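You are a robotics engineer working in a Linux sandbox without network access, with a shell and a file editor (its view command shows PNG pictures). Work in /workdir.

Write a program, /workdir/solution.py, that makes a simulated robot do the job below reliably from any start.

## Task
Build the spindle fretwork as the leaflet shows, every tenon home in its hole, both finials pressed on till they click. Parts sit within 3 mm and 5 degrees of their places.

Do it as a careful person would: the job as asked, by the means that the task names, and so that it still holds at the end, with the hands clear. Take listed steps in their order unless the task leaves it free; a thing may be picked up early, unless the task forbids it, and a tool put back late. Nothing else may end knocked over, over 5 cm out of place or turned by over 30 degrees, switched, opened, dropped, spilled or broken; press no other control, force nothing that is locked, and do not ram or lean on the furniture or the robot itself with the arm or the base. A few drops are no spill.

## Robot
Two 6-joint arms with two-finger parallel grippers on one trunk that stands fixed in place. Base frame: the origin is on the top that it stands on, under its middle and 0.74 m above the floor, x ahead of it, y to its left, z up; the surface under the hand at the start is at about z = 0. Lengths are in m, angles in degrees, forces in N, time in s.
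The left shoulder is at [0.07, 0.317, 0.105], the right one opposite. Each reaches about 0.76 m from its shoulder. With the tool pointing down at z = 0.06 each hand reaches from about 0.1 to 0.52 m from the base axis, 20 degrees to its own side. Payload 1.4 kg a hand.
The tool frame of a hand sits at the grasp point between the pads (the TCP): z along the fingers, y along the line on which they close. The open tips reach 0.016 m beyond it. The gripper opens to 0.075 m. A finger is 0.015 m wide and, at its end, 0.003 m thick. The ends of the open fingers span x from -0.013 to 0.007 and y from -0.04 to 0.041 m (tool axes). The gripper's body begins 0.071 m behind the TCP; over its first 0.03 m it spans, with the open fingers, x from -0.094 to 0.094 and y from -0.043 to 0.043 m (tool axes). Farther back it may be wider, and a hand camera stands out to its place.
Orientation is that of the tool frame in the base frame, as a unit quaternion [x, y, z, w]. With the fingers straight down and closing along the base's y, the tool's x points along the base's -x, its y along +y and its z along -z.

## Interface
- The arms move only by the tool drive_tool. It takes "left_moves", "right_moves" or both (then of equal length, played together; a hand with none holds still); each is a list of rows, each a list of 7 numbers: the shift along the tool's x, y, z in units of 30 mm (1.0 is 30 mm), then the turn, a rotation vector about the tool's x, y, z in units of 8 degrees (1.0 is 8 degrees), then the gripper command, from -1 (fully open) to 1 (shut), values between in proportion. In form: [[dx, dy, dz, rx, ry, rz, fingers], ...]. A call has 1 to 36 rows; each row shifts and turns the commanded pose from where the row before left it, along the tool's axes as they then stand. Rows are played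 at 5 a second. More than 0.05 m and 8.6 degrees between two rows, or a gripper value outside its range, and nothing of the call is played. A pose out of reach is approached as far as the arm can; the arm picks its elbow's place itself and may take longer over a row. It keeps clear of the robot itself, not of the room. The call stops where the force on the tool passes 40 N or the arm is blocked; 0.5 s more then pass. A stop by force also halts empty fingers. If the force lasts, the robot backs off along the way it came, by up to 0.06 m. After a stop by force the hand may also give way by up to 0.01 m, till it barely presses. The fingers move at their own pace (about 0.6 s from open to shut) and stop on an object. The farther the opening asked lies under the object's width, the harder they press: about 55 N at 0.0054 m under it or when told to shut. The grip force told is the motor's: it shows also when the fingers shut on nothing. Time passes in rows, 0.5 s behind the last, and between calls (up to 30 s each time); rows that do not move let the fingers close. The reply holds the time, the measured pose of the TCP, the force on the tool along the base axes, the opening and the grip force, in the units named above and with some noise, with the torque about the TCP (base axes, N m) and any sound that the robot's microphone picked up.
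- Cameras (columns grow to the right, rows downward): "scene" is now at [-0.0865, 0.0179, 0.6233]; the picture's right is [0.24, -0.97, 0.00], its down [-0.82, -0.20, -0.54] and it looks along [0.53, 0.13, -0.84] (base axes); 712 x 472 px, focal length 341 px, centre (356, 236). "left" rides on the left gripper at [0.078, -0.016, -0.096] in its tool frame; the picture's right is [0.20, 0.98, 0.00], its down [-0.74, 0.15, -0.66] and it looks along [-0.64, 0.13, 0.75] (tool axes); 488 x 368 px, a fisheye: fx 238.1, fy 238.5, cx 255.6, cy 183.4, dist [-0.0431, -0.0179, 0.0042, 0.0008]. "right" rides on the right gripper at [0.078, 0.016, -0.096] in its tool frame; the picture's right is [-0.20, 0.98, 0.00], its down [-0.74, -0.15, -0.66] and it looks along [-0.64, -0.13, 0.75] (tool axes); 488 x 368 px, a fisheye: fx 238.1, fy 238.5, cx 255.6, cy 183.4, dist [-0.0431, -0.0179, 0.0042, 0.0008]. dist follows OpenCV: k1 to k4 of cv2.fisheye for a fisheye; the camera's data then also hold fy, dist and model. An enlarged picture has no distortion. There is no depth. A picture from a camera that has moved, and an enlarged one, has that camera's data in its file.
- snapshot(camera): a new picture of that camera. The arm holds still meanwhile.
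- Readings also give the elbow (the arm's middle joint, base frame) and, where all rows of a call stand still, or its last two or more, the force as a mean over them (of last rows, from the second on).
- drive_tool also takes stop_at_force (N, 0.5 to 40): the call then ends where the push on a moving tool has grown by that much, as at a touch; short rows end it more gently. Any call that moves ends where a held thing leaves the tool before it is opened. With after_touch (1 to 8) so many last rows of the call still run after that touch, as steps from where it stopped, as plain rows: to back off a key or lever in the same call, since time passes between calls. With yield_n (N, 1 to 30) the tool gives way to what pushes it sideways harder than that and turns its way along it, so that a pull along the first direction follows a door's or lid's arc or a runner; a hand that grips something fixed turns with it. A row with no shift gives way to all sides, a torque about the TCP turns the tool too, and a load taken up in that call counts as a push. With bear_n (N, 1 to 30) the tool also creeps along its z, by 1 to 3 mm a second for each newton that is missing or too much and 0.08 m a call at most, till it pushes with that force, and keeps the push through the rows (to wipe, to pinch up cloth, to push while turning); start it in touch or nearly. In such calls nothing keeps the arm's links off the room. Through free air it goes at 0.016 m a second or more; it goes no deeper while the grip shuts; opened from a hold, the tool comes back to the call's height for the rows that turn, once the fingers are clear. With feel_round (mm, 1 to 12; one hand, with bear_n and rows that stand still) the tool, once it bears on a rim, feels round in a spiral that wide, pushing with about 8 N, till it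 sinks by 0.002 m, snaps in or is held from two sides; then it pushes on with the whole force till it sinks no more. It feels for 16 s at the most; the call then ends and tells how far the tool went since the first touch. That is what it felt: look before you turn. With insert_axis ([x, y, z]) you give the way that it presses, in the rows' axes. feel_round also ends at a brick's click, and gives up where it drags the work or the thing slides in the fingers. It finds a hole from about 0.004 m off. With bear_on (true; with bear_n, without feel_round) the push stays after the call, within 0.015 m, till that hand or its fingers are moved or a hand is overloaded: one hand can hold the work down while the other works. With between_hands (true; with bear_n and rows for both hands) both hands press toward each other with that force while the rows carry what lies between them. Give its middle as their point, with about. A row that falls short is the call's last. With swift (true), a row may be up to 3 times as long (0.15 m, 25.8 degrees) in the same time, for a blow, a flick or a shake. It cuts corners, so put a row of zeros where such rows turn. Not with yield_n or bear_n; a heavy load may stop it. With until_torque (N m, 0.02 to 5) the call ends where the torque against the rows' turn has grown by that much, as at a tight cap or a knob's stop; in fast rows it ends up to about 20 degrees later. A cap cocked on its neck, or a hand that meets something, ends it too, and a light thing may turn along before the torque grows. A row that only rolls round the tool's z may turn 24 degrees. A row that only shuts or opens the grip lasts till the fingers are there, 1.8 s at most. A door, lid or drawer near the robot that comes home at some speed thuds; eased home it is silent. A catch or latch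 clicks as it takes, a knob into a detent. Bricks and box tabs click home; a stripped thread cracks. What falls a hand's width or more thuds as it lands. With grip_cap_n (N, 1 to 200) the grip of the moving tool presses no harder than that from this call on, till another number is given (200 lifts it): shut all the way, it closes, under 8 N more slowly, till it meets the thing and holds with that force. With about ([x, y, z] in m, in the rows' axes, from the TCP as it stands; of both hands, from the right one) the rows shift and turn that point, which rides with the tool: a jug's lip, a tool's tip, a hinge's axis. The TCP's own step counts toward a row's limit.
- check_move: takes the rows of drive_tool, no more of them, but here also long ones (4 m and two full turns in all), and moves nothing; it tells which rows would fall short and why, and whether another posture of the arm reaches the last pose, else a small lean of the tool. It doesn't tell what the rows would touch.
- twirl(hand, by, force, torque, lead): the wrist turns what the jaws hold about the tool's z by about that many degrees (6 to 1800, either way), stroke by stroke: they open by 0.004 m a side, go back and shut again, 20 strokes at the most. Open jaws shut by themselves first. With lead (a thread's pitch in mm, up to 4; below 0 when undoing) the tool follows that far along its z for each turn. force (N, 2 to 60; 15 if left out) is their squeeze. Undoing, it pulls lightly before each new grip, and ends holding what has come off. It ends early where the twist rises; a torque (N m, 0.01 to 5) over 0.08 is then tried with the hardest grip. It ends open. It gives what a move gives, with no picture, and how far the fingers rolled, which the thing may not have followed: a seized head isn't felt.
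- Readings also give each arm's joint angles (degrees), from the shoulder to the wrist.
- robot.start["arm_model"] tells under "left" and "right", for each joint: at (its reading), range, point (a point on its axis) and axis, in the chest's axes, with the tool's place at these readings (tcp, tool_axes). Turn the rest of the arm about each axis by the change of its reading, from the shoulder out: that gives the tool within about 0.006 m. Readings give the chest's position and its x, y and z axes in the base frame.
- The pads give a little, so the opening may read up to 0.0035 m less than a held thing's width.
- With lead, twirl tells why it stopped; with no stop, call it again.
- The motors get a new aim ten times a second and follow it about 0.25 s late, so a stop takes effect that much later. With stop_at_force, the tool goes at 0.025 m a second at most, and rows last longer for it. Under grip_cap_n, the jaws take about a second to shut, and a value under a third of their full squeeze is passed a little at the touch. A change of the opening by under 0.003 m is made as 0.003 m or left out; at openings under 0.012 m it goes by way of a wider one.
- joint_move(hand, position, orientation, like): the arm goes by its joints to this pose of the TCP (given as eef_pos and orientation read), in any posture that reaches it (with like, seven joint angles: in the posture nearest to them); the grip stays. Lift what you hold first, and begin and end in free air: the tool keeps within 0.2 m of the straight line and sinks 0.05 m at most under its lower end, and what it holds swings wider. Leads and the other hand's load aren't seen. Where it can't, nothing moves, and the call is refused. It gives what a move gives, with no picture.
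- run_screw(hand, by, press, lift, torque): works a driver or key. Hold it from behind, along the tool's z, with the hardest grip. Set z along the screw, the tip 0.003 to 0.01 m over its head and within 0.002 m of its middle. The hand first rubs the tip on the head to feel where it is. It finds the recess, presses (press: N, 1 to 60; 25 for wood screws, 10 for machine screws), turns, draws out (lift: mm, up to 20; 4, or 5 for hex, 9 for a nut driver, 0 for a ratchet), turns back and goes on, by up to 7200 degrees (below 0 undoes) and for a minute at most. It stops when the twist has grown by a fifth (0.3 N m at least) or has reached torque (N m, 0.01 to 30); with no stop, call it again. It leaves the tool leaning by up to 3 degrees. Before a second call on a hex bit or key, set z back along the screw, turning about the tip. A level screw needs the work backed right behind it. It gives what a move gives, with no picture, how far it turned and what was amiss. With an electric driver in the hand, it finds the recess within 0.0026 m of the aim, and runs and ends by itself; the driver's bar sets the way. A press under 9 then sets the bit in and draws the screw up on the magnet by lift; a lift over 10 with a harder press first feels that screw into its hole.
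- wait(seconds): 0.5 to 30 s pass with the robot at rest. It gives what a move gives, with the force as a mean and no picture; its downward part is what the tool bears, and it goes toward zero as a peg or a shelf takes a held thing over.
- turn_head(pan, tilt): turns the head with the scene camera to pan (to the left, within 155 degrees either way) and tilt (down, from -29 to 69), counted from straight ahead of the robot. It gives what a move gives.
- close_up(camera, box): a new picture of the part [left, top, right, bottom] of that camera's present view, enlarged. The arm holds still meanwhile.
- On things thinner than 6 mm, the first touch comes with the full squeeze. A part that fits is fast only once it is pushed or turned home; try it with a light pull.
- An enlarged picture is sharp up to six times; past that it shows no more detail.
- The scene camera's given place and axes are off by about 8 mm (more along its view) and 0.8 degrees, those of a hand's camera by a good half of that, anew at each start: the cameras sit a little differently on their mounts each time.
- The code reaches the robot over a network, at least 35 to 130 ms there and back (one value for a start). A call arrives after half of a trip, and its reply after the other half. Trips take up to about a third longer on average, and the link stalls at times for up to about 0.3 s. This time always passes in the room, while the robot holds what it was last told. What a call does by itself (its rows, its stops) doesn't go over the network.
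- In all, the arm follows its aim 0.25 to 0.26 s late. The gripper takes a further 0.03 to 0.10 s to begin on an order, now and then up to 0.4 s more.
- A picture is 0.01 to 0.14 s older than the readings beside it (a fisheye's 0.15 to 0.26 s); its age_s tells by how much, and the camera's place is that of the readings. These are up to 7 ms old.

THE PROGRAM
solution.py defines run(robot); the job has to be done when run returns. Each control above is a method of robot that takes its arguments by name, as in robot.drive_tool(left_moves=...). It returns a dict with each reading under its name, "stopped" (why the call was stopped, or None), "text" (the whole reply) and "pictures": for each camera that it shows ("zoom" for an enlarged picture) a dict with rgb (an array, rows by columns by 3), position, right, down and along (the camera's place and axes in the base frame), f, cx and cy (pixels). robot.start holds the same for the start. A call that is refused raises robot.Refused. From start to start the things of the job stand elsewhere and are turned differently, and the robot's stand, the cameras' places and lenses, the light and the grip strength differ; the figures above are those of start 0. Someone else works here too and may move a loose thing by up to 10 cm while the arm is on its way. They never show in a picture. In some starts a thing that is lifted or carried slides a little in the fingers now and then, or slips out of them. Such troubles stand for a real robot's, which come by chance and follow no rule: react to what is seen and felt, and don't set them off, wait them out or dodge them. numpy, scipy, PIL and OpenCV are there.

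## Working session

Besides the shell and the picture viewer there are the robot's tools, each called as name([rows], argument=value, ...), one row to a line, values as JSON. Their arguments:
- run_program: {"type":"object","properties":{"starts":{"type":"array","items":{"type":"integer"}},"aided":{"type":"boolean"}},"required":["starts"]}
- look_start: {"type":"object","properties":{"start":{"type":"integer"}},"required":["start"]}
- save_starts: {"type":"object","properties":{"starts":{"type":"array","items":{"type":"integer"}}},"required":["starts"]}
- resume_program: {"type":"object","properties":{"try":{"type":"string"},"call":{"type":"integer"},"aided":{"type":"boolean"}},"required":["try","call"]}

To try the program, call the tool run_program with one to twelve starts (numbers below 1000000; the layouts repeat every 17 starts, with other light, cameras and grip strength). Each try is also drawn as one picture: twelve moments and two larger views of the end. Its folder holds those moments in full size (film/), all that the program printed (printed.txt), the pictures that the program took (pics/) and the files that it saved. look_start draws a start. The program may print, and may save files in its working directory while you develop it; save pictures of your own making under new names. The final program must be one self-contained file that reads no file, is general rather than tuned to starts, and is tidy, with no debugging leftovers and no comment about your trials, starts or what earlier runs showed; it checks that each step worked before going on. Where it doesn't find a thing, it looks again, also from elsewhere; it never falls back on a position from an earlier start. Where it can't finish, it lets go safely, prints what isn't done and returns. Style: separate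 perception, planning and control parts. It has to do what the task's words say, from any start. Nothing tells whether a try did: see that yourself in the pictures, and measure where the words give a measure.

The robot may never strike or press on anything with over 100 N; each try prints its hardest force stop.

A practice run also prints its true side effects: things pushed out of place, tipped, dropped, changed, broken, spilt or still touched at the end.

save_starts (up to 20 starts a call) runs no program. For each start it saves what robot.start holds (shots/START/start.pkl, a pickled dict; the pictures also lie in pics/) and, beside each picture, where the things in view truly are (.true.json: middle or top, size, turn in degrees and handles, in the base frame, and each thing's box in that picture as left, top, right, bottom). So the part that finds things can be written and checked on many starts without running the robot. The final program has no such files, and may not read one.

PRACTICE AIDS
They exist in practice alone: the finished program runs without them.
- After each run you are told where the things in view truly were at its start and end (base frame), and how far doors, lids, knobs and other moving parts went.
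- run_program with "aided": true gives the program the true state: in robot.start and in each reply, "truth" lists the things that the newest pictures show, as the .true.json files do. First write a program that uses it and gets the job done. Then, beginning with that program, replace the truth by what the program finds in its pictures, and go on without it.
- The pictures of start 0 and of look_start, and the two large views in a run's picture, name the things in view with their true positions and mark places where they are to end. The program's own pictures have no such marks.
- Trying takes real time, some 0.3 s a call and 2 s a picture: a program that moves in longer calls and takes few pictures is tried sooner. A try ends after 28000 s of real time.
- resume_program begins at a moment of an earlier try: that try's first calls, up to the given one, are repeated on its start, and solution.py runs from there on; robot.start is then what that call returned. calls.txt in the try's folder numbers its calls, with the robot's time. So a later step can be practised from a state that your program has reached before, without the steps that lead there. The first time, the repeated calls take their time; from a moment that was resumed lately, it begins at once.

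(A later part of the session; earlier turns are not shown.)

```bash
cd /workdir; cat src/f2_handling.py src/g_job.py
```

```text
# ======================================================================================
# Control: handling the parts
# ======================================================================================

ENTRY = 4 * MM
NUDGES = np.array([(0, 0), (0, 0), (2, 0), (-2, 0), (0, 2), (0, -2)]) * MM


class Handling:
    """Takes parts up, seats them and presses them home, watching them all the way."""

    def __init__(self, survey):
        self.survey, self.world, self.eyes, self.scene = survey, survey.world, survey.eyes, survey.scene
        self.belief, self.grip, self.origin = survey.world.belief, None, None

    def sight_loose(self, hand, part):
        """Checks on a part that is about to be taken."""
        view = self.eyes.shoot(hand.camera, part.outline(), 15 * MM)
        if view is not None:
            self.eyes.observe_setting(view, hand.camera, part.parent, part)
            leeways = [slid(part, 2, 3), slid(part, 7, 10)] if part.parent is TABLE else [LEANING, spread(1, 2)]
            if self.eyes.observe(view, hand.camera, part, leeways):
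                return
        self.survey.doubt(part)
        raise Trouble("the %s is not where it was" % part.kind)

    def sight_held(self, hand, part, base=TABLE):
        """Finds how a part sits in the fingers and where the base under it is.

        The scene camera helps out where the hand's own fails, and with the top rail and the finials, of which that sees little."""
        self.belief.loosen(part.place, in_fingers(part, 0.3, 0.3))
        leeways, held, setting = [in_fingers(part, 3, 3), in_fingers(part, 10, 8), in_fingers(part, 16, 22)], [], []
        for camera in (hand.camera, self.scene):
            below = base is not TABLE and (base.kind in RODS or camera is self.scene)
            view = self.eyes.shoot(camera, np.r_[part.outline(), base.outline(90 * MM)] if below else part.outline(), 15 * MM)
            if view is not None:
                held.append(self.eyes.observe(view, camera, part, () if verdict(held) else leeways))
                setting.append(self.eyes.observe_setting(view, camera, base, part))
            if verdict(held) and verdict(setting) and (base is TABLE or part.kind not in ("top rail", "finial")):
                return
        if verdict(setting) is False:
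            raise Trouble("what the %s goes onto is not where it was" % part.kind)
        if verdict(held) is False or not verdict(held) and base is TABLE:
            raise Trouble("the %s is not in the fingers as it should be" % part.kind)

    def pick(self, hand, plan):
        part, base, self.grip = plan.part, plan.part.parent, plan.grip
        hand.set_fingers(plan.grip.opening)
        hand.travel(backed_off(part.pose() @ plan.tool))
        self.sight_loose(hand, part)
        if not best_station(Obstacles(self.world, hand.arm, plan.grip.opening - MM), [approach(part.pose() @ plan.tool)], 0):
            raise Trouble("the way to the %s is not free" % part.kind)
        hand.glide(backed_off(part.pose() @ plan.tool, 18 * MM))
        self.sight_loose(hand, part)
        hand.settle(part.pose() @ plan.tool, 1 * MM, step=5 * MM)
        hand.set_fingers(0)
        if not -4.5 * MM < hand.arm.gap - plan.grip.width < 1.5 * MM:
            raise Trouble("the fingers missed the %s" % part.kind)
        held, self.origin = inverse(plan.tool), Seat(part.kind, base, part.place.value, 12 if base is TABLE else 19)
        level = max(part.outline()[:, 2].min(), 0) if base is TABLE else base.shape.size[2]
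        self.belief.set_down(part, hand.arm, held, respread(spread((1.5, 0.4, 1.5), (0.7, 2, 0.7)), held))
        self.lift_clear(hand, part, level)
        self.shake_up(base)

    def lift_clear(self, hand, part, level):
        """Raises a held part till it is seen to hang above that level."""
        for _ in range(3):
            hand.withdraw(max(level + 12 * MM - part.outline()[:, 2].min(), 8 * MM) * UP)
            self.sight_held(hand, part)
            if part.outline()[:, 2].min() > level + 4 * MM:
                return
        raise Trouble("the %s does not come clear" % part.kind)

    def line_up(self, hand, part, seat, like):
        """Brings the leading points of a held part right above where they go in."""
        for attempt in range(6):
            self.sight_held(hand, part, seat.base)
            aim, points = seat.tool_for(part, seat.stroke + 4 * MM, like), carry(part.place.value, part.ends())
            miss = np.linalg.norm(hand.miss(aim, points) * [1, 1, 0.2], axis=1).max()
            doubt = np.sqrt(np.trace(self.belief.predict(seat, part)[1][:2, :2]))
            if attempt and max(miss, doubt - 0.5 * MM) < (0.6 + 0.35 * attempt) * MM:
                return
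            hand.settle(aim, 0.6 * MM, points)
        raise Trouble("the %s cannot be lined up with its place" % part.kind)

    def bearing_points(self, part):
        """The points of the tool that are to go straight down."""
        return carry(part.place.value, part.ends()) if part.kind == "top rail" else [self.grip.contact]

    def enter(self, hand, part, seat, like):
        """Feels a held part a little way into its seat; gives the tool's pose that would have it home."""
        across = unit(like[:3, 1] * [1, 1, 0])
        for attempt, nudge in enumerate(NUDGES @ [np.cross(across, UP), across]):
            self.line_up(hand, part, seat, like)
            seated, depth = shifted(seat.tool_for(part, seat.stroke, like), nudge - seat.stroke * UP), seat.stroke - ENTRY
            if hand.push(seated, self.bearing_points(part), depth, np.inf, 11 if attempt else 7, 14) < depth + 0.5 * MM:
                return seated
            hand.glide(seat.tool_for(part, seat.stroke + HOVER, like))
        raise Trouble("the %s does not go into its place" % part.kind)

    def lower_rail(self, hand, rail, seat, seated, *limits):
        """Pushes the held top rail as Hand.push does, then looks how high it stands, for it swivels if one end is held up."""
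        hand.push(seated, self.bearing_points(rail), *limits)
        self.belief.loosen(rail.place, in_fingers(rail, 1.5, 1.5))
        for rod in self.world.all_on(seat.base):
            self.belief.loosen(rod.place, 0.3 * LEANING)
        self.sight_held(hand, rail, seat.base)
        return seat.height_of(rail)

    def thread(self, hand, rail, seat, like):
        """Works the top rail, which is on the posts, lightly over the tips of the rods between them and then down."""
        for nudge in 0.7 * NUDGES @ seat.pose()[:3, :2].T:
            tips = seat_over_tips(self.world, seat)
            if np.linalg.norm(relative(seat, tips)[:3, 3]) > 2.8 * MM:
                break
            self.line_up(hand, rail, tips, like)
            if (self.lower_rail(hand, rail, seat, shifted(tips.tool_for(rail, 0, like), nudge), 6 * MM, np.inf, 7, 9) < 10.5 * MM
                    and self.lower_rail(hand, rail, seat, seat.tool_for(rail, 0, like), 0, 4, 14, 16) < 9 * MM):
                return
            hand.glide(tips.tool_for(rail, tips.stroke + HOVER, like))
        raise Trouble("the top rail does not go over the rods")

    def put(self, hand, seat, plan):
        """Carries the held part to well above its seat, lowers it in and lets go."""
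        part, like = plan.part, seat.pose() @ plan.tool
        hovers = [seat.tool_for(part, seat.stroke + HOVER + more * MM, like) for more in (24, 16, 8, 0)]
        hand.travel(next((hover for hover in hovers if hand.reaches(hover, 2 * DEG)), hovers[-1]))
        if seat.base is TABLE:
            return self.lay_down(hand, part, seat, like)
        seated, snaps = self.enter(hand, part, seat, like), hand.snaps
        if part.kind == "top rail":
            self.thread(hand, part, seat, like)
        try:
            if part.kind != "top rail":
                hand.push(seated, self.bearing_points(part), seat.slack, 4, 22)
        finally:
            part.clicked = hand.snaps > snaps
            self.let_go(hand, part, seat.base)
        self.inspect(hand.camera, part, seat)

    def lay_down(self, hand, part, seat, like):
        """Lowers the held part onto the table by feel, so that it need not be seen."""
        self.glance_at_held(hand, part)
        hand.glide(seat.tool_for(part, seat.stroke + 4 * MM, like))
        hand.push(seat.tool_for(part, 0, like), self.bearing_points(part), seat.slack, 4, 6)
        self.let_go(hand, part, TABLE)
        self.belief.set_down(part, TABLE, seat.place, on_table(part.shape, seat.place, 4, 5) + spread(0.5, 1.5))

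    def glance_at_held(self, hand, part):
        with contextlib.suppress(Trouble):
            self.sight_held(hand, part)

    def let_go(self, hand, part, base):
        hand.set_fingers(self.grip.opening)
        self.belief.hand_over(part, base)
        self.belief.loosen(part.place, spread(0.5, 0.5))
        self.shake_up(base)
        hand.back_off()

    def shake_up(self, base):
        """Allows for what the touch of a hand may have done to the base and to what it stands on."""
        while base is not TABLE:
            self.belief.loosen(base.place, slid(base, 1, 0.4) if base.parent is TABLE else 0.1 * LEANING)
            base = base.parent

    def inspect(self, camera, part, seat):
        """Looks how a part stands on its seat, with the scene camera too if need be; tells as Eyes.gauge does."""
        way = np.concatenate([carry(shifted(seat.pose(), height * UP) @ inverse(part.pose()), part.outline())
                              for height in (0, seat.stroke)])
        sightings = []
        for camera in (self.scene, camera) if part.kind == "top rail" else (camera, self.scene):
            view = not verdict(sightings) and self.eyes.shoot(camera, way, 20 * MM)
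            if view:
                self.eyes.observe_setting(view, camera, seat.base, part)
                sightings.append(self.judge(view, camera, part, seat))
        return verdict(sightings)

    def judge(self, view, camera, part, seat):
        """Tells if a part is seen on its seat and notes if it is home; each press that it has had speaks for that."""
        seen, allowed = self.eyes.gauge(view, camera, part, seat), (1.7 + 0.6 * part.presses) * MM
        if seen is not None:
            low = seen and seat.height_of(part) < allowed
            if low and part.kind in RODS:
                self.belief.bring_down(seat, part)
            upright = np.linalg.norm(seat.lean_of(part)) < allowed + 1.3 * MM
            part.home = low and upright and (part.kind != "finial" or part.clicked or part.presses >= 3)
        return seen

    def press(self, hand, seat, plan):
        """Bears on a part that is not home yet, upright: with the finger tips on a ball, else with the part in the grip."""
        part, grip, planned = plan.part, plan.grip, seat.tool_at(plan)
        hand.set_fingers(grip.opening)
        hand.travel(backed_off(planned, STEP_BACK))
        if self.inspect(hand.camera, part, seat) is False:
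            self.world.forget(part)
            raise Trouble("the %s is not in its place" % part.kind)
        if part.home or stride(planned, seat.tool_at(plan)) > 6 * MM:
            return
        hand.glide(backed_off(seat.tool_at(plan), STEP_BACK))
        hand.settle(shifted(seat.tool_at(plan), (0 if grip.pinch else 3 * MM) * UP), step=5 * MM)
        hand.set_fingers(0 if grip.pinch else grip.width)
        snaps, most = hand.snaps, min(29 + 3 * part.presses, 36)
        try:
            firm = most if part.kind == "finial" else 5 + 5 * part.presses
            hand.push(seat.pose() @ plan.tool, [grip.contact], 0, firm, most)
        finally:
            part.clicked, part.presses = part.clicked or hand.snaps > snaps, part.presses + 1
            hand.set_fingers(grip.opening)
            self.shake_up(seat.base)
            hand.back_off(STEP_BACK)
        self.inspect(hand.camera, part, seat)

    def get_clear(self, hand):
        """After a mishap: forgets a part that was lost, finds how one that is still held sits now and takes the hand away."""
        if hand.held() is not None and hand.arm.gap < 4 * MM:
            self.world.forget(hand.held())
        part = hand.held()
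        if part is None and hand.fingers == 1:
            hand.set_fingers(self.grip.opening)
        for _ in range(1 if part is None else 4):
            if part is not None:
                self.glance_at_held(hand, part)
            if Obstacles(self.world, hand.arm, hand.arm.gap).clearance(hand.arm.joints)[0, 0] > 6 * MM:
                return
            hand.withdraw(-25 * MM * hand.arm.pose()[:3, 2] if part is None else 18 * MM * UP)


# ======================================================================================
# The job
# ======================================================================================

MOST_SETBACKS = 12
AWKWARD = -9
MISHAPS = (Trouble, ValueError, cv2.error)  # the last two come of a fit that runs away


class Job:
    """Works through the leaflet, always on the first part that is not home."""

    def __init__(self, robot):
        self.survey = Survey(robot)
        self.world, self.handling = self.survey.world, Handling(self.survey)
        self.stuck_at, self.planned_round = None, None

    def choose(self, plans_for):
        """The best of the plans that each arm can make, with a leaning to the arm at work; that arm is made ready."""
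        def liking(plan):
            return plan.merit + plan.arm.learnt + (plan.arm is self.survey.hand.arm)

        arms = sorted(self.world.arms.values(), key=lambda arm: arm is not self.survey.hand.arm)
        plan = plans_for(arms[0])
        if plan is None or plan.merit < -3:
            plan = max(filter(None, (plan, plans_for(arms[1]))), key=liking, default=None)
        if plan is None:
            return None
        known = plan.arm.learnt
        self.survey.use(plan.arm.side)
        return plan if known else self.choose(plans_for)

    def move_aside(self, part, seat, later):
        """Moves a part to a spot from which it is well brought to its seat in the later world; tells if there is one."""
        first, rest = plan_relay(self.world, later, part, seat) or (None, None)
        if first is not None:
            hand = self.survey.use(first.arm.side)
            self.handling.pick(hand, plan_transfer(self.world, hand.arm, part, part.pose(), rest, [first.grip]) or first)
            part.moved_aside = True
            self.put_down(hand, [rest])
        return first is not None

    def look_ahead(self):
        """Moves the balls and finials that the growing fretwork would put out of reach."""
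        self.planned_round = self.world.all_of("bottom rail")[0].pose()
        for step in (("ball", 4), ("finial", 1)):
            for part in self.world.free_parts(step[0]):
                later = foreseen(self.world, step)
                ease = ease_of_taking(later, part)
                if ease < -7 and not part.moved_aside and ease_of_taking(self.world, part) > ease - 0.5:
                    self.move_aside(part, seat_for(later, *step), later)

    def fetch(self, seat):
        """Takes up a part for the seat; if no arm can well bring one there in one go, first moves one to a better spot."""
        parts, grips = self.world.free_parts(seat.kind), grips_for(seat.kind)
        if not parts:
            raise Trouble("no %s is to be found" % seat.kind)
        plan = self.choose(lambda arm: best_plan(plan_transfer(self.world, arm, part, part.pose(), seat, grips) for part in parts))
        for part in parts:
            if (plan is None or plan.merit < AWKWARD and not part.moved_aside) and self.move_aside(part, seat, self.world):
                return
        if plan is None:
            raise Trouble("no arm can bring a %s to its place" % seat.kind)
        self.handling.pick(self.survey.hand, plan)

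    def put_down(self, hand, seats):
        """Puts the held part on the first of the seats that the arm can reach, else back where it came from, else aside."""
        def all_seats():
            yield from seats
            if self.handling.origin.base in (TABLE, *self.world.things):
                yield self.handling.origin
            for slack in (0, 6):
                yield from sorted(rests_for(self.world, part, slack),
                                  key=lambda rest: (rest.base is TABLE, np.linalg.norm(rest.pose()[:3, 3] - part.middle())))

        part = hand.held()
        for seat in all_seats():
            plan = plan_leaving(self.world, hand.arm, part, seat, self.handling.grip, inverse(part.place.value))
            if plan is not None:
                return self.handling.put(hand, seat, plan)
        raise Trouble("there is no place to put the %s" % part.kind)

    def finish(self, part, seat):
        if part.presses >= 6:
            raise Trouble("the %s does not go home" % part.kind)
        plan = self.choose(lambda arm: plan_pressing(self.world, arm, part, seat))
        if plan is None:
            raise Trouble("no arm can press the %s home" % part.kind)
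        self.handling.press(self.survey.hand, seat, plan)

    def advance(self, kind, hole):
        """Does the next thing for one step."""
        seat, hand = seat_for(self.world, kind, hole), self.survey.hand
        part = occupant(self.world, seat)
        if hand.held() is not None:
            self.put_down(hand, [seat] if hand.held().kind == kind and part is None else [])
        elif part is not None:
            self.finish(part, seat)
        elif self.planned_round is None or stride(self.planned_round, self.world.all_of("bottom rail")[0].pose()) > 6 * MM:
            self.look_ahead()
        elif kind != "top rail" or self.review()[:1] == [(kind, hole)]:
            self.fetch(seat)

    def review(self):
        """Checks that what has been built is still home and if the next part has dropped into its seat; gives the open steps."""
        self.survey.park()
        world, eyes, scene = self.world, self.survey.eyes, self.survey.scene
        rail, unseen = world.all_of("bottom rail")[0], []
        view = eyes.shoot(scene, np.r_[rail.outline(), rail.outline() + 0.19 * UP], 15 * MM)
        if view and eyes.observe(view, scene, rail, [slid(rail, 3, 2)]):
            for step in STEPS[-3:] if occupant(world, seat_for(world, *STEPS[-3])) else STEPS:
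                seat = seat_for(world, *step)
                part = occupant(world, seat)
                if part is None:
                    self.try_seat(view, seat)
                    break
                if self.handling.judge(view, scene, part, seat) is False:
                    unseen.append((part, seat))
        for part, seat in unseen:
            camera = self.survey.view_from_hand(self.survey.sides_by_ease(part.middle())[0], part.middle(), 0, 55, 0.25)
            if not (camera and self.handling.inspect(camera, part, seat)):
                world.forget(part)
        return open_steps(world)

    def try_seat(self, view, seat):
        """Looks whether a part that has gone missing is in this seat."""
        if seat is not None and len(self.world.all_of(seat.kind)) < KIT[seat.kind]:
            part = self.world.add(seat.kind, seat.base, seat.place, IN_HOLE)
            if not self.handling.judge(view, self.survey.scene, part, seat):
                self.world.forget(part)

    def get_ready(self):
        """At the start and after each setback: frees the hands and finds out how things stand."""
        for hand in self.survey.hands.values():
            hand.rise()
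        if self.survey.hand is not None:
            self.handling.get_clear(self.survey.hand)
        self.survey.find_frame()
        self.review()
        self.survey.find_kit()
        self.planned_round = None

    def build(self):
        for _ in range(8 * len(STEPS)):
            steps = open_steps(self.world) or self.review()
            if not steps:
                return
            if steps != self.stuck_at:
                self.world.failures.clear()
            self.advance(*steps[0])
        raise Trouble("the parts do not stay home")

    def note_setback(self):
        """From the second setback on the same step, the plans keep away from what has failed."""
        steps, hand = open_steps(self.world), self.survey.hand
        if steps == self.stuck_at and hand is not None:
            hand.shun_errand()
        self.stuck_at = steps

    def wind_up(self):
        """Puts aside whatever is still held and takes the arms away."""
        hand = self.survey.hand
        if hand is not None:
            self.handling.get_clear(hand)
            if hand.held() is not None:
                self.put_down(hand, [])
        self.survey.park()

    def do(self):
        for _ in range(MOST_SETBACKS):
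            try:
                self.get_ready()
                self.build()
                print("The fretwork is built.")
                return
            except MISHAPS as trouble:
                print("Setback: %s." % trouble)
                self.note_setback()
        try:
            self.wind_up()
        except MISHAPS as trouble:
            print("While winding up: %s." % trouble)
        print("Not done: " + ", ".join("the %s at hole %d" % step for step in open_steps(self.world)))


def run(robot):
    Job(robot).do()
```

```bash
cd /workdir; cat src/e_control.py src/c2_belief.py
```

```text
# ======================================================================================
# Control
# ======================================================================================

ROW_SHIFT, ROW_TURN, MOST_ROWS = 30 * MM, 8 * DEG, 36
FAINT_FORCE, CLEAR_FORCE, FORCE_STEP = 3.0, 5.0, 2.5
SINKING = 0.22 * MM  # how much lower than it is the tool reads for each newton that it bears


class Hand:
    """Moves one arm and its fingers. Poses handed to it are true poses of the tool in the table's frame."""

    def __init__(self, robot, world, side):
        self.robot, self.world, self.side = robot, world, side
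        self.arm, self.camera = world.arms[side], world.cameras[side]
        self.fingers, self.reply, self.snaps, self.rng = -1.0, robot.start, 0, np.random.default_rng(0)
        self.errand, self.risen = None, False

    def held(self):
        return next(iter(self.world.all_on(self.arm)), None)

    def play(self, readings, rest=1, start=None, **options):
        """Drives from the present reading through further ones, a row each, and rests for some rows."""
        poses = [self.arm.reading() if start is None else start] + list(readings)
        changes = [pose_log(inverse(a) @ b) for a, b in zip(poses, poses[1:])] + [np.zeros(6)] * rest
        rows = [[*map(float, change / np.repeat([ROW_SHIFT, ROW_TURN], 3)), self.fingers] for change in changes]
        for first in range(0, len(rows), MOST_ROWS):
            try:
                self.reply = self.robot.drive_tool(**{self.side + "_moves": rows[first:first + MOST_ROWS]}, **options)
            except self.robot.Refused as refusal:
                raise Trouble("a move was refused: %s" % refusal) from refusal
            for arm in self.world.arms.values():
                arm.moved_to(arm.read_tool(self.reply))
                arm.gap = self.reply[arm.side + "_finger_gap"]
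            self.snaps += any(word in self.reply["text"].partition("heard")[2] for word in ("snap", "click"))
            if self.reply["stopped"]:
                raise Trouble("the %s arm was stopped: %s" % (self.side, self.reply["stopped"]))
            if "would meet" in self.reply["text"]:
                self.shun_errand()
                raise Trouble("the %s arm would come too near the robot itself" % self.side)

    def shun_errand(self):
        """Makes further plans keep away from the pose that this hand last set out for."""
        if self.errand is not None:
            self.world.failures.append((self.arm, self.errand))

    def set_fingers(self, gap):
        order = float(np.clip(1 - 2 * gap / WIDEST_GAP, -1, 1))
        if order != self.fingers:
            self.fingers = order
            self.play([], rest=3)

    def reaches(self, T, room):
        joints = self.arm.joints_at(T)
        return joints is not None and joint_room(self.side, joints) > room

    def reading_at(self, T):
        if not self.reaches(T, -1.5 * DEG):
            raise Trouble("the %s arm cannot reach that pose" % self.side)
        return tool_pose(self.side, self.arm.joints_at(T))

    def glide(self, T, step=8 * MM, rest=1):
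        """Goes straight to a pose nearby."""
        start, end = self.arm.reading(), self.reading_at(T)
        count = 1 + int(stride(start, end) / step)
        self.play([blend(start, end, k / count) for k in range(1, count + 1)], rest)

    def miss(self, T, point):
        """How far a point that rides on the tool is from where pose T would have it."""
        return carry(self.arm.pose(), point) - carry(T, point)

    def force(self):
        """The upward force on the tool, as the motors tell it."""
        return self.reply.get(self.side + "_mean force", self.reply[self.side + "_ft_force"])[2]

    def settle(self, T, tolerance=0.7 * MM, points=((0, 0, 0),), step=8 * MM):
        """Glides to a pose and makes up for what the soft joints fall short of, unless something is in the way."""
        for _ in range(4):
            self.glide(T, step)
            if np.linalg.norm(self.miss(T, points) * [1, 1, 0.5], axis=1).max() < tolerance or self.force() > 7:
                break

    def give(self, point):
        """How far each joint yields to a newton of upward force at a point of the tool."""
        lever = self.arm.reading()[:3, :3] @ point
        return joint_levers(self.side, self.arm.joints) @ np.r_[UP, np.cross(lever, UP)] / JOINT_STIFFNESS

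    def reaim(self, aim, new_aim):
        """Changes the posture that the joints aim at, which under load is not the one they have."""
        new_aim = np.clip(new_aim, LOWEST - 2 * DEG, HIGHEST + 2 * DEG)
        poses = tool_pose(self.side, between(aim, new_aim, 3 * MM))
        self.play(poses[1:], 3, poses[0])
        return new_aim

    def push(self, seated, points, end, firm, most, steps=50):
        """Lowers points of the tool toward a height above where the pose seated has them, and tells the height reached.

        It stops at a snap, at the force most, when it slips aside, or near the end once the force is by firm above that of
        sliding. To raise the force, the soft joints are aimed as far beyond their places as an upright load bends them back."""
        self.play([], rest=3)
        idle, snaps, height = self.force(), self.snaps, self.miss(seated, points)[:, 2].max()
        step, more, drag, aim, patience = 1.5 * MM, 0.0, 0.0, self.arm.joints, 4
        for _ in range(steps):
            goal = joints_for(self.side, self.reading_at(shifted(seated, (height - step) * UP)))
            give = self.give(np.mean(points, axis=0))
            aim = self.reaim(aim, aim + goal - self.arm.joints - give * min(more, 2.5 * DEG / np.linalg.norm(give)))
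            miss, before = self.miss(seated, points), height
            height, aside = miss[:, 2].max(), np.linalg.norm(miss[:, :2], axis=1).max()
            force = self.force() - idle if self.force() - idle > FAINT_FORCE else 0.0
            lag = self.arm.reading()[2, 3] - tool_pose(self.side, aim + give * force)[2, 3]
            if force > most or lag > (10 + force) * MM or aside > 12 * MM or self.snaps > snaps:
                break
            if patience < 4 or height < end + 2 * MM and force > drag + firm or height + SINKING * force < end - 1.5 * MM:
                if aside < 1.3 * MM or not force or not patience:
                    break
                step, more, patience = 0.0, 0.0, patience - 1
            elif before - height > max(0.6 * step, 1 * MM):
                drag = force if height > end + 3 * MM else drag
                step, more = min(max(1.5 * step, 1.5 * MM), 8 * MM, max(height - end + 1 * MM, 1.5 * MM)), 0.0
            else:
                step, more = (0.0, FORCE_STEP) if force > CLEAR_FORCE else (1.5 * MM, 0.0)
        if force or lag > 2 * MM:
            self.reaim(aim, self.arm.joints)
        return height + SINKING * force

    def withdraw(self, shift):
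        """Shifts the tool that far, or as far as the arm can."""
        for share in (1, 0.75, 0.5, 0.25):
            T = shifted(self.arm.pose(), share * shift)
            if self.reaches(T, -1 * DEG):
                return self.glide(T, 6 * MM)

    def back_off(self, distance=BACK_OFF):
        self.withdraw(-distance * self.arm.pose()[:3, 2])

    def follow(self, route, obstacles):
        """Goes along a route of postures, slowly at its corners and where it is tight."""
        legs = [between(a, b, 3 * MM) for a, b in zip(route, route[1:])]
        path = np.concatenate([legs[0][:1]] + [leg[1:] for leg in legs])
        poses = tool_pose(self.side, path)
        way = np.r_[0, np.cumsum([stride(a, b) for a, b in zip(poses, poses[1:])])]
        corners = way[np.r_[0, np.cumsum([len(leg) - 1 for leg in legs])]]
        pace = np.clip(obstacles.clearance(path)[0], 8 * MM, 32 * MM)
        pace = np.minimum(pace, np.sqrt((5 * MM) ** 2 + 14 * MM * np.abs(way[:, None] - corners).min(1)))
        times = np.r_[0, np.cumsum(np.diff(way) / pace[1:])]
        ticks = np.linspace(0, times[-1], 2 + int(times[-1]))[1:]
        self.play(tool_pose(self.side, np.array([np.interp(ticks, times, joint) for joint in path.T]).T))

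    def travel_to(self, joints):
        if joint_travel(joints - self.arm.joints) > 5 * MM:
            obstacles = Obstacles(self.world, self.arm, self.arm.gap)
            self.follow(plan_route(obstacles, self.arm.joints, joints, self.rng), obstacles)

    def travel(self, T):
        self.errand = T
        self.travel_to(joints_for(self.side, self.reading_at(T)))

    def park(self):
        if joint_travel(PARKED[self.side] - self.arm.joints) > 30 * MM:
            self.travel_to(PARKED[self.side])

    def rise(self):
        """From the starting pose straight up, leaning the tool as the wrist needs it, to above all parts."""
        if not self.risen:
            start, wrist, self.risen = self.arm.reading(), heading(self.arm.joints[0] + np.pi / 2), True
            self.play([pose(rot_exp(-wrist * np.interp(z, (0.14, 0.27), (0, 30 * DEG))) @ start[:3, :3], [*start[:2, 3], z])
                       for z in np.linspace(start[2, 3], 0.27, 12)[1:]])


# ======================================================================================
# Perception: what the program believes
# ======================================================================================

CELL = 2.5 * MM
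WORK_AREA = np.stack(np.meshgrid(np.arange(0.02, 0.58, CELL), np.arange(-0.36, 0.64, CELL), 0, indexing="ij"), -1)[:, :, 0]


class Unknown:
    """Six numbers that are being estimated: a pose or a set of joint angles."""

    def __init__(self, value, first_row):
        self.value, self.rows = value, np.arange(first_row, first_row + 6)

    def nudged(self, change):
        return self.value + change if self.value.ndim == 1 else self.value @ pose_exp(change)


class Table:
    """The frame that everything else is counted from."""

    unknowns = ()

    @staticmethod
    def pose():
        return np.eye(4)


TABLE = Table()


def relative(frame, other):
    """The pose of other as seen from frame."""
    return inverse(frame.pose()) @ other.pose()


class Belief:
    """One Kalman filter over the errors of arms and cameras and the places of all things."""

    def __init__(self):
        self.unknowns, self.cov = [], np.zeros((0, 0))

    def add(self, value, cov):
        self.unknowns.append(Unknown(value, len(self.cov)))
        self.cov = np.pad(self.cov, (0, 6))
        self.loosen(self.unknowns[-1], cov)
        return self.unknowns[-1]

    def loosen(self, unknown, cov):
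        self.cov[np.ix_(unknown.rows, unknown.rows)] += cov

    def fade(self, unknown, share, cov):
        """Keeps only that share of what is known; the rest returns to the covariance given."""
        self.cov[unknown.rows] *= share
        self.cov[:, unknown.rows] *= share
        self.loosen(unknown, (1 - share ** 2) * cov)

    def linearise(self, frame, other):
        """The relative pose of two frames and how it changes with each unknown."""
        T, slopes = relative(frame, other), np.zeros((6, len(self.cov)))
        back = inverse(T)
        for unknown in set(frame.unknowns) ^ set(other.unknowns):
            value = unknown.value
            for row, change in zip(unknown.rows, np.eye(6) * 1e-6):
                unknown.value = unknown.nudged(change)
                slopes[:, row] = pose_log(back @ relative(frame, other)) / 1e-6
                unknown.value = value
        return T, slopes

    def predict(self, frame, other):
        T, slopes = self.linearise(frame, other)
        return T, slopes @ self.cov @ slopes.T

    def fuse(self, frame, other, anchor, information, pull):
        """Takes in a measurement of the relative pose, given as information and pull about the anchor pose."""
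        before, total = [unknown.value for unknown in self.unknowns], np.zeros(len(self.cov))
        for _ in range(3):
            T, slopes = self.linearise(frame, other)
            gain = self.cov @ slopes.T @ np.linalg.inv(np.eye(6) + information @ slopes @ self.cov @ slopes.T)
            total = gain @ (pull - information @ (pose_log(inverse(anchor) @ T) - slopes @ total))
            for unknown, value in zip(self.unknowns, before):
                unknown.value = value
                unknown.value = unknown.nudged(total[unknown.rows])
        self.cov -= gain @ information @ slopes @ self.cov
        self.cov = (self.cov + self.cov.T) / 2

    def bring_down(self, frame, thing):
        """Takes it as known that a thing stands at no height in that frame."""
        T, information = relative(frame, thing), np.diag([0, 0, 1, 0, 0, 0]) / (0.3 * MM) ** 2
        self.fuse(frame, thing, T, information, -T[2, 3] * information[2])

    def hand_over(self, thing, parent):
        """From now on the thing rides on another parent; it stays where it is."""
        thing.place.value, slopes = self.linearise(parent, thing)
        thing.parent = parent
        self.cov[thing.place.rows] = slopes @ self.cov
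        self.cov[:, thing.place.rows] = self.cov @ slopes.T

    def set_down(self, thing, parent, place, cov):
        """Forgets where the thing was and takes it to be at that place on its parent."""
        thing.parent, thing.place.value = parent, place
        self.fade(thing.place, 0.0, cov)


class Thing:
    """A part or a rack, at some place on its parent: the table, another thing or a hand."""

    def __init__(self, kind, parent, place):
        self.kind, self.shape, self.parent, self.place = kind, SHAPES[kind], parent, place
        self.home, self.clicked, self.moved_aside, self.presses = False, False, False, 0

    @property
    def unknowns(self):
        return self.parent.unknowns + (self.place,)

    def pose(self):
        return self.parent.pose() @ self.place.value

    def middle(self):
        return carry(self.pose(), self.shape.middle)

    def outline(self, low=-1.0):
        """Points in the table's frame that span the thing; of a rod, only from that height on."""
        shape = self.shape
        if isinstance(shape, Bar):
            points = itertools.product(np.linspace(-1, 1, 12) * shape.half[0], (-shape.half[1], shape.half[1]), (0, shape.size[2]))
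        else:
            heights = np.linspace(max(low, shape.low), shape.high, 8)
            points = [shape.radius * heading(a * np.pi / 3) + height * UP for a in range(6) for height in heights]
        return carry(self.pose(), list(points))

    def ends(self):
        """The points of the thing's frame that lead the way into its seat."""
        return self.shape.holes[[0, -1]] * [1, 1, 0] if isinstance(self.shape, Bar) else self.shape.low * UP[None]

    def rides_on(self, frame):
        return self.parent is frame or isinstance(self.parent, Thing) and self.parent.rides_on(frame)


class Arm:
    """Where a tool truly is: its readings, plus joint offsets, a shifted foot and a drift that comes with moving."""

    DRIFT = spread(1.4, 0.28)

    def __init__(self, belief, side, readings):
        self.belief, self.side, self.gap, self.learnt = belief, side, readings[side + "_finger_gap"], False
        self.offsets = belief.add(np.zeros(6), np.diag(np.array([1.0, 1.0, 1.2, 3.2, 1.8, 3.0]) * DEG) ** 2)
        self.foot = belief.add(pose(p=arm_foot(side)), spread((16, 7, 7), (0.35, 0.6, 0.1)))
        self.drift = belief.add(np.eye(4), self.DRIFT)
        self.unknowns = (self.offsets, self.foot, self.drift)
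        # These errors largely cancel at the finger tips in a working posture.
        self.joints = AT_WORK
        belief.fuse(TABLE, self, self.pose(), np.diag([1, 1, 1, 0, 0, 0]) / (6 * MM) ** 2, np.zeros(6))
        self.joints = joints_for(side, self.read_tool(readings))

    def read_tool(self, readings):
        turn = Rotation.from_quat(readings[self.side + "_orientation"]).as_matrix()
        return pose(turn, readings[self.side + "_eef_pos"])

    def reading(self):
        return tool_pose(self.side, self.joints)

    def moved_to(self, reading):
        joints = joints_for(self.side, reading)
        if joints is not None:
            share = np.exp(-np.linalg.norm(joints - self.joints) / (45 * DEG))
            self.drift.value = blend(np.eye(4), self.drift.value, share)
            self.belief.fade(self.drift, share, self.DRIFT)
            self.joints = joints

    def footing(self):
        return self.foot.value @ pose(p=-arm_foot(self.side))

    def pose(self):
        return self.footing() @ tool_pose(self.side, self.joints + self.offsets.value) @ self.drift.value

    def joints_at(self, T):
        """The joint readings at which the tool truly has pose T, or None."""
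        joints = joints_for(self.side, inverse(self.footing()) @ T @ inverse(self.drift.value))
        return None if joints is None else joints - self.offsets.value

    def balls_at(self, joints, gap, load=()):
        centres, radii = arm_balls(self.side, joints + self.offsets.value, gap, load)
        return carry(self.footing(), centres), radii

    def body(self, joints=None):
        centres, radii = self.balls_at(self.joints if joints is None else joints, self.gap)
        return Cloud(np.c_[centres[0], radii])


class Camera:
    """A camera on a hand, or the scene camera on the table's frame, a little off its told place."""

    def __init__(self, belief, name, picture, parent):
        self.name, self.parent, self.lens = name, parent, picture
        self.size = np.array(picture["rgb"].shape[1::-1])
        self.balance = None
        self.told = camera_pose(picture) if parent is TABLE else inverse(parent.reading()) @ camera_pose(picture)
        self.mount = belief.add(self.told, spread((6, 6, 13), 0.6) if parent is TABLE else spread((3.2, 3.2, 7), 0.35))
        self.unknowns = parent.unknowns + (self.mount,)
        self.fingers = None if parent is TABLE else Thing("fingers", parent, belief.add(np.eye(4), spread((0.4, 0.3, 0.7), 0.15)))

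    def pose(self):
        return self.parent.pose() @ self.mount.value

    def pixels(self, points):
        """Where points of the camera's frame lie in its plain picture."""
        lens, aside = self.lens, np.linalg.norm(points[..., :2], axis=-1, keepdims=True) + 1e-9
        angle = np.arctan2(aside, points[..., 2:])
        if lens.get("model") == "fisheye":
            angle = np.minimum(angle, 80 * DEG)
            out = angle * (1 + sum(k * angle ** (2 * n + 2) for n, k in enumerate(lens["dist"])))
        else:
            out = np.tan(np.minimum(angle, 85 * DEG))
        return points[..., :2] / aside * out * lens["f"] + [lens["cx"], lens["cy"]]

    def covers(self, points):
        pixels = self.pixels(points)
        ahead = points[..., 2] > np.cos(52 * DEG) * np.linalg.norm(points, axis=-1)
        return ((pixels > 2) & (pixels < self.size - 2)).all(-1) & ahead


class Clutter:
    """Other things than the kit: they are taken to stand some way high on the marked cells of the work area."""

    HEIGHT = 80 * MM

    def __init__(self, marked):
        self.marked, self.middle, self.reach = marked, np.zeros(3), 2.0
        self.field = np.minimum(CELL * cv2.distanceTransform(np.uint8(~marked), cv2.DIST_L2, 5), 0.1)

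    def distance(self, points):
        cells = (points[:, :2] - WORK_AREA[0, 0, :2]) / CELL
        inside = np.clip(np.rint(cells), 0, np.array(self.field.shape) - 1).astype(int)
        aside = self.field[inside[:, 0], inside[:, 1]] + CELL * np.linalg.norm(cells - inside, axis=1)
        return np.hypot(aside, np.maximum(points[:, 2] - self.HEIGHT, 0))


class World:
    """The arms, the cameras, the things found so far, the spots that they have covered and the tool poses that failed."""

    def __init__(self, start):
        self.belief, self.things, self.ground, self.failures = Belief(), [], [], []
        self.clutter = Clutter(np.zeros(WORK_AREA.shape[:2], bool))
        self.arms = {side: Arm(self.belief, side, start) for side in SIDES}
        self.cameras = {name: Camera(self.belief, name, start["pictures"][name], self.arms.get(name, TABLE))
                        for name in ("scene", *SIDES)}

    def add(self, kind, parent, place, cov):
        self.things.append(Thing(kind, parent, self.belief.add(place, cov)))
        return self.things[-1]

    def forget(self, thing):
        self.things = [other for other in self.things if other is not thing and not other.rides_on(thing)]

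    def carry_over(self, riders, old, new):
        """Puts what rode on a bar on that bar as it was found anew, which may be end for end; failing that, as it was."""
        if new is None:
            self.things.append(old)
            new = old
        turn = pose(rot_z(np.pi if relative(old, new)[0, 0] < 0 else 0))
        for rider in riders:
            if rider.parent is old:
                rider.parent, rider.place.value = new, turn @ rider.place.value
        self.things += riders

    def all_of(self, *kinds):
        return [thing for thing in self.things if thing.kind in kinds]

    def all_on(self, parent):
        return [thing for thing in self.things if thing.parent is parent]

    def free_parts(self, kind):
        return [part for part in self.all_of(kind) if part.parent is TABLE or part.parent in self.all_of("rack")]

    def riders(self, frame):
        return [thing for thing in self.things if thing.rides_on(frame)]

    def screens(self, camera, but=None):
        """All that may block the view of that camera: (shape, pose in the camera's frame)."""
        back = inverse(camera.pose())
        return [(thing.shape, back @ thing.pose()) for thing in self.things if thing is not but] + self.arm_screens(camera)

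    def arm_screens(self, camera):
        back, found = inverse(camera.pose()), []
        for arm in self.arms.values():
            if arm is camera.parent:
                found += [(hull, back @ arm.pose()) for hull in finger_hulls(arm.gap)]
            else:
                found.append((arm.body(), back))
        return found
```

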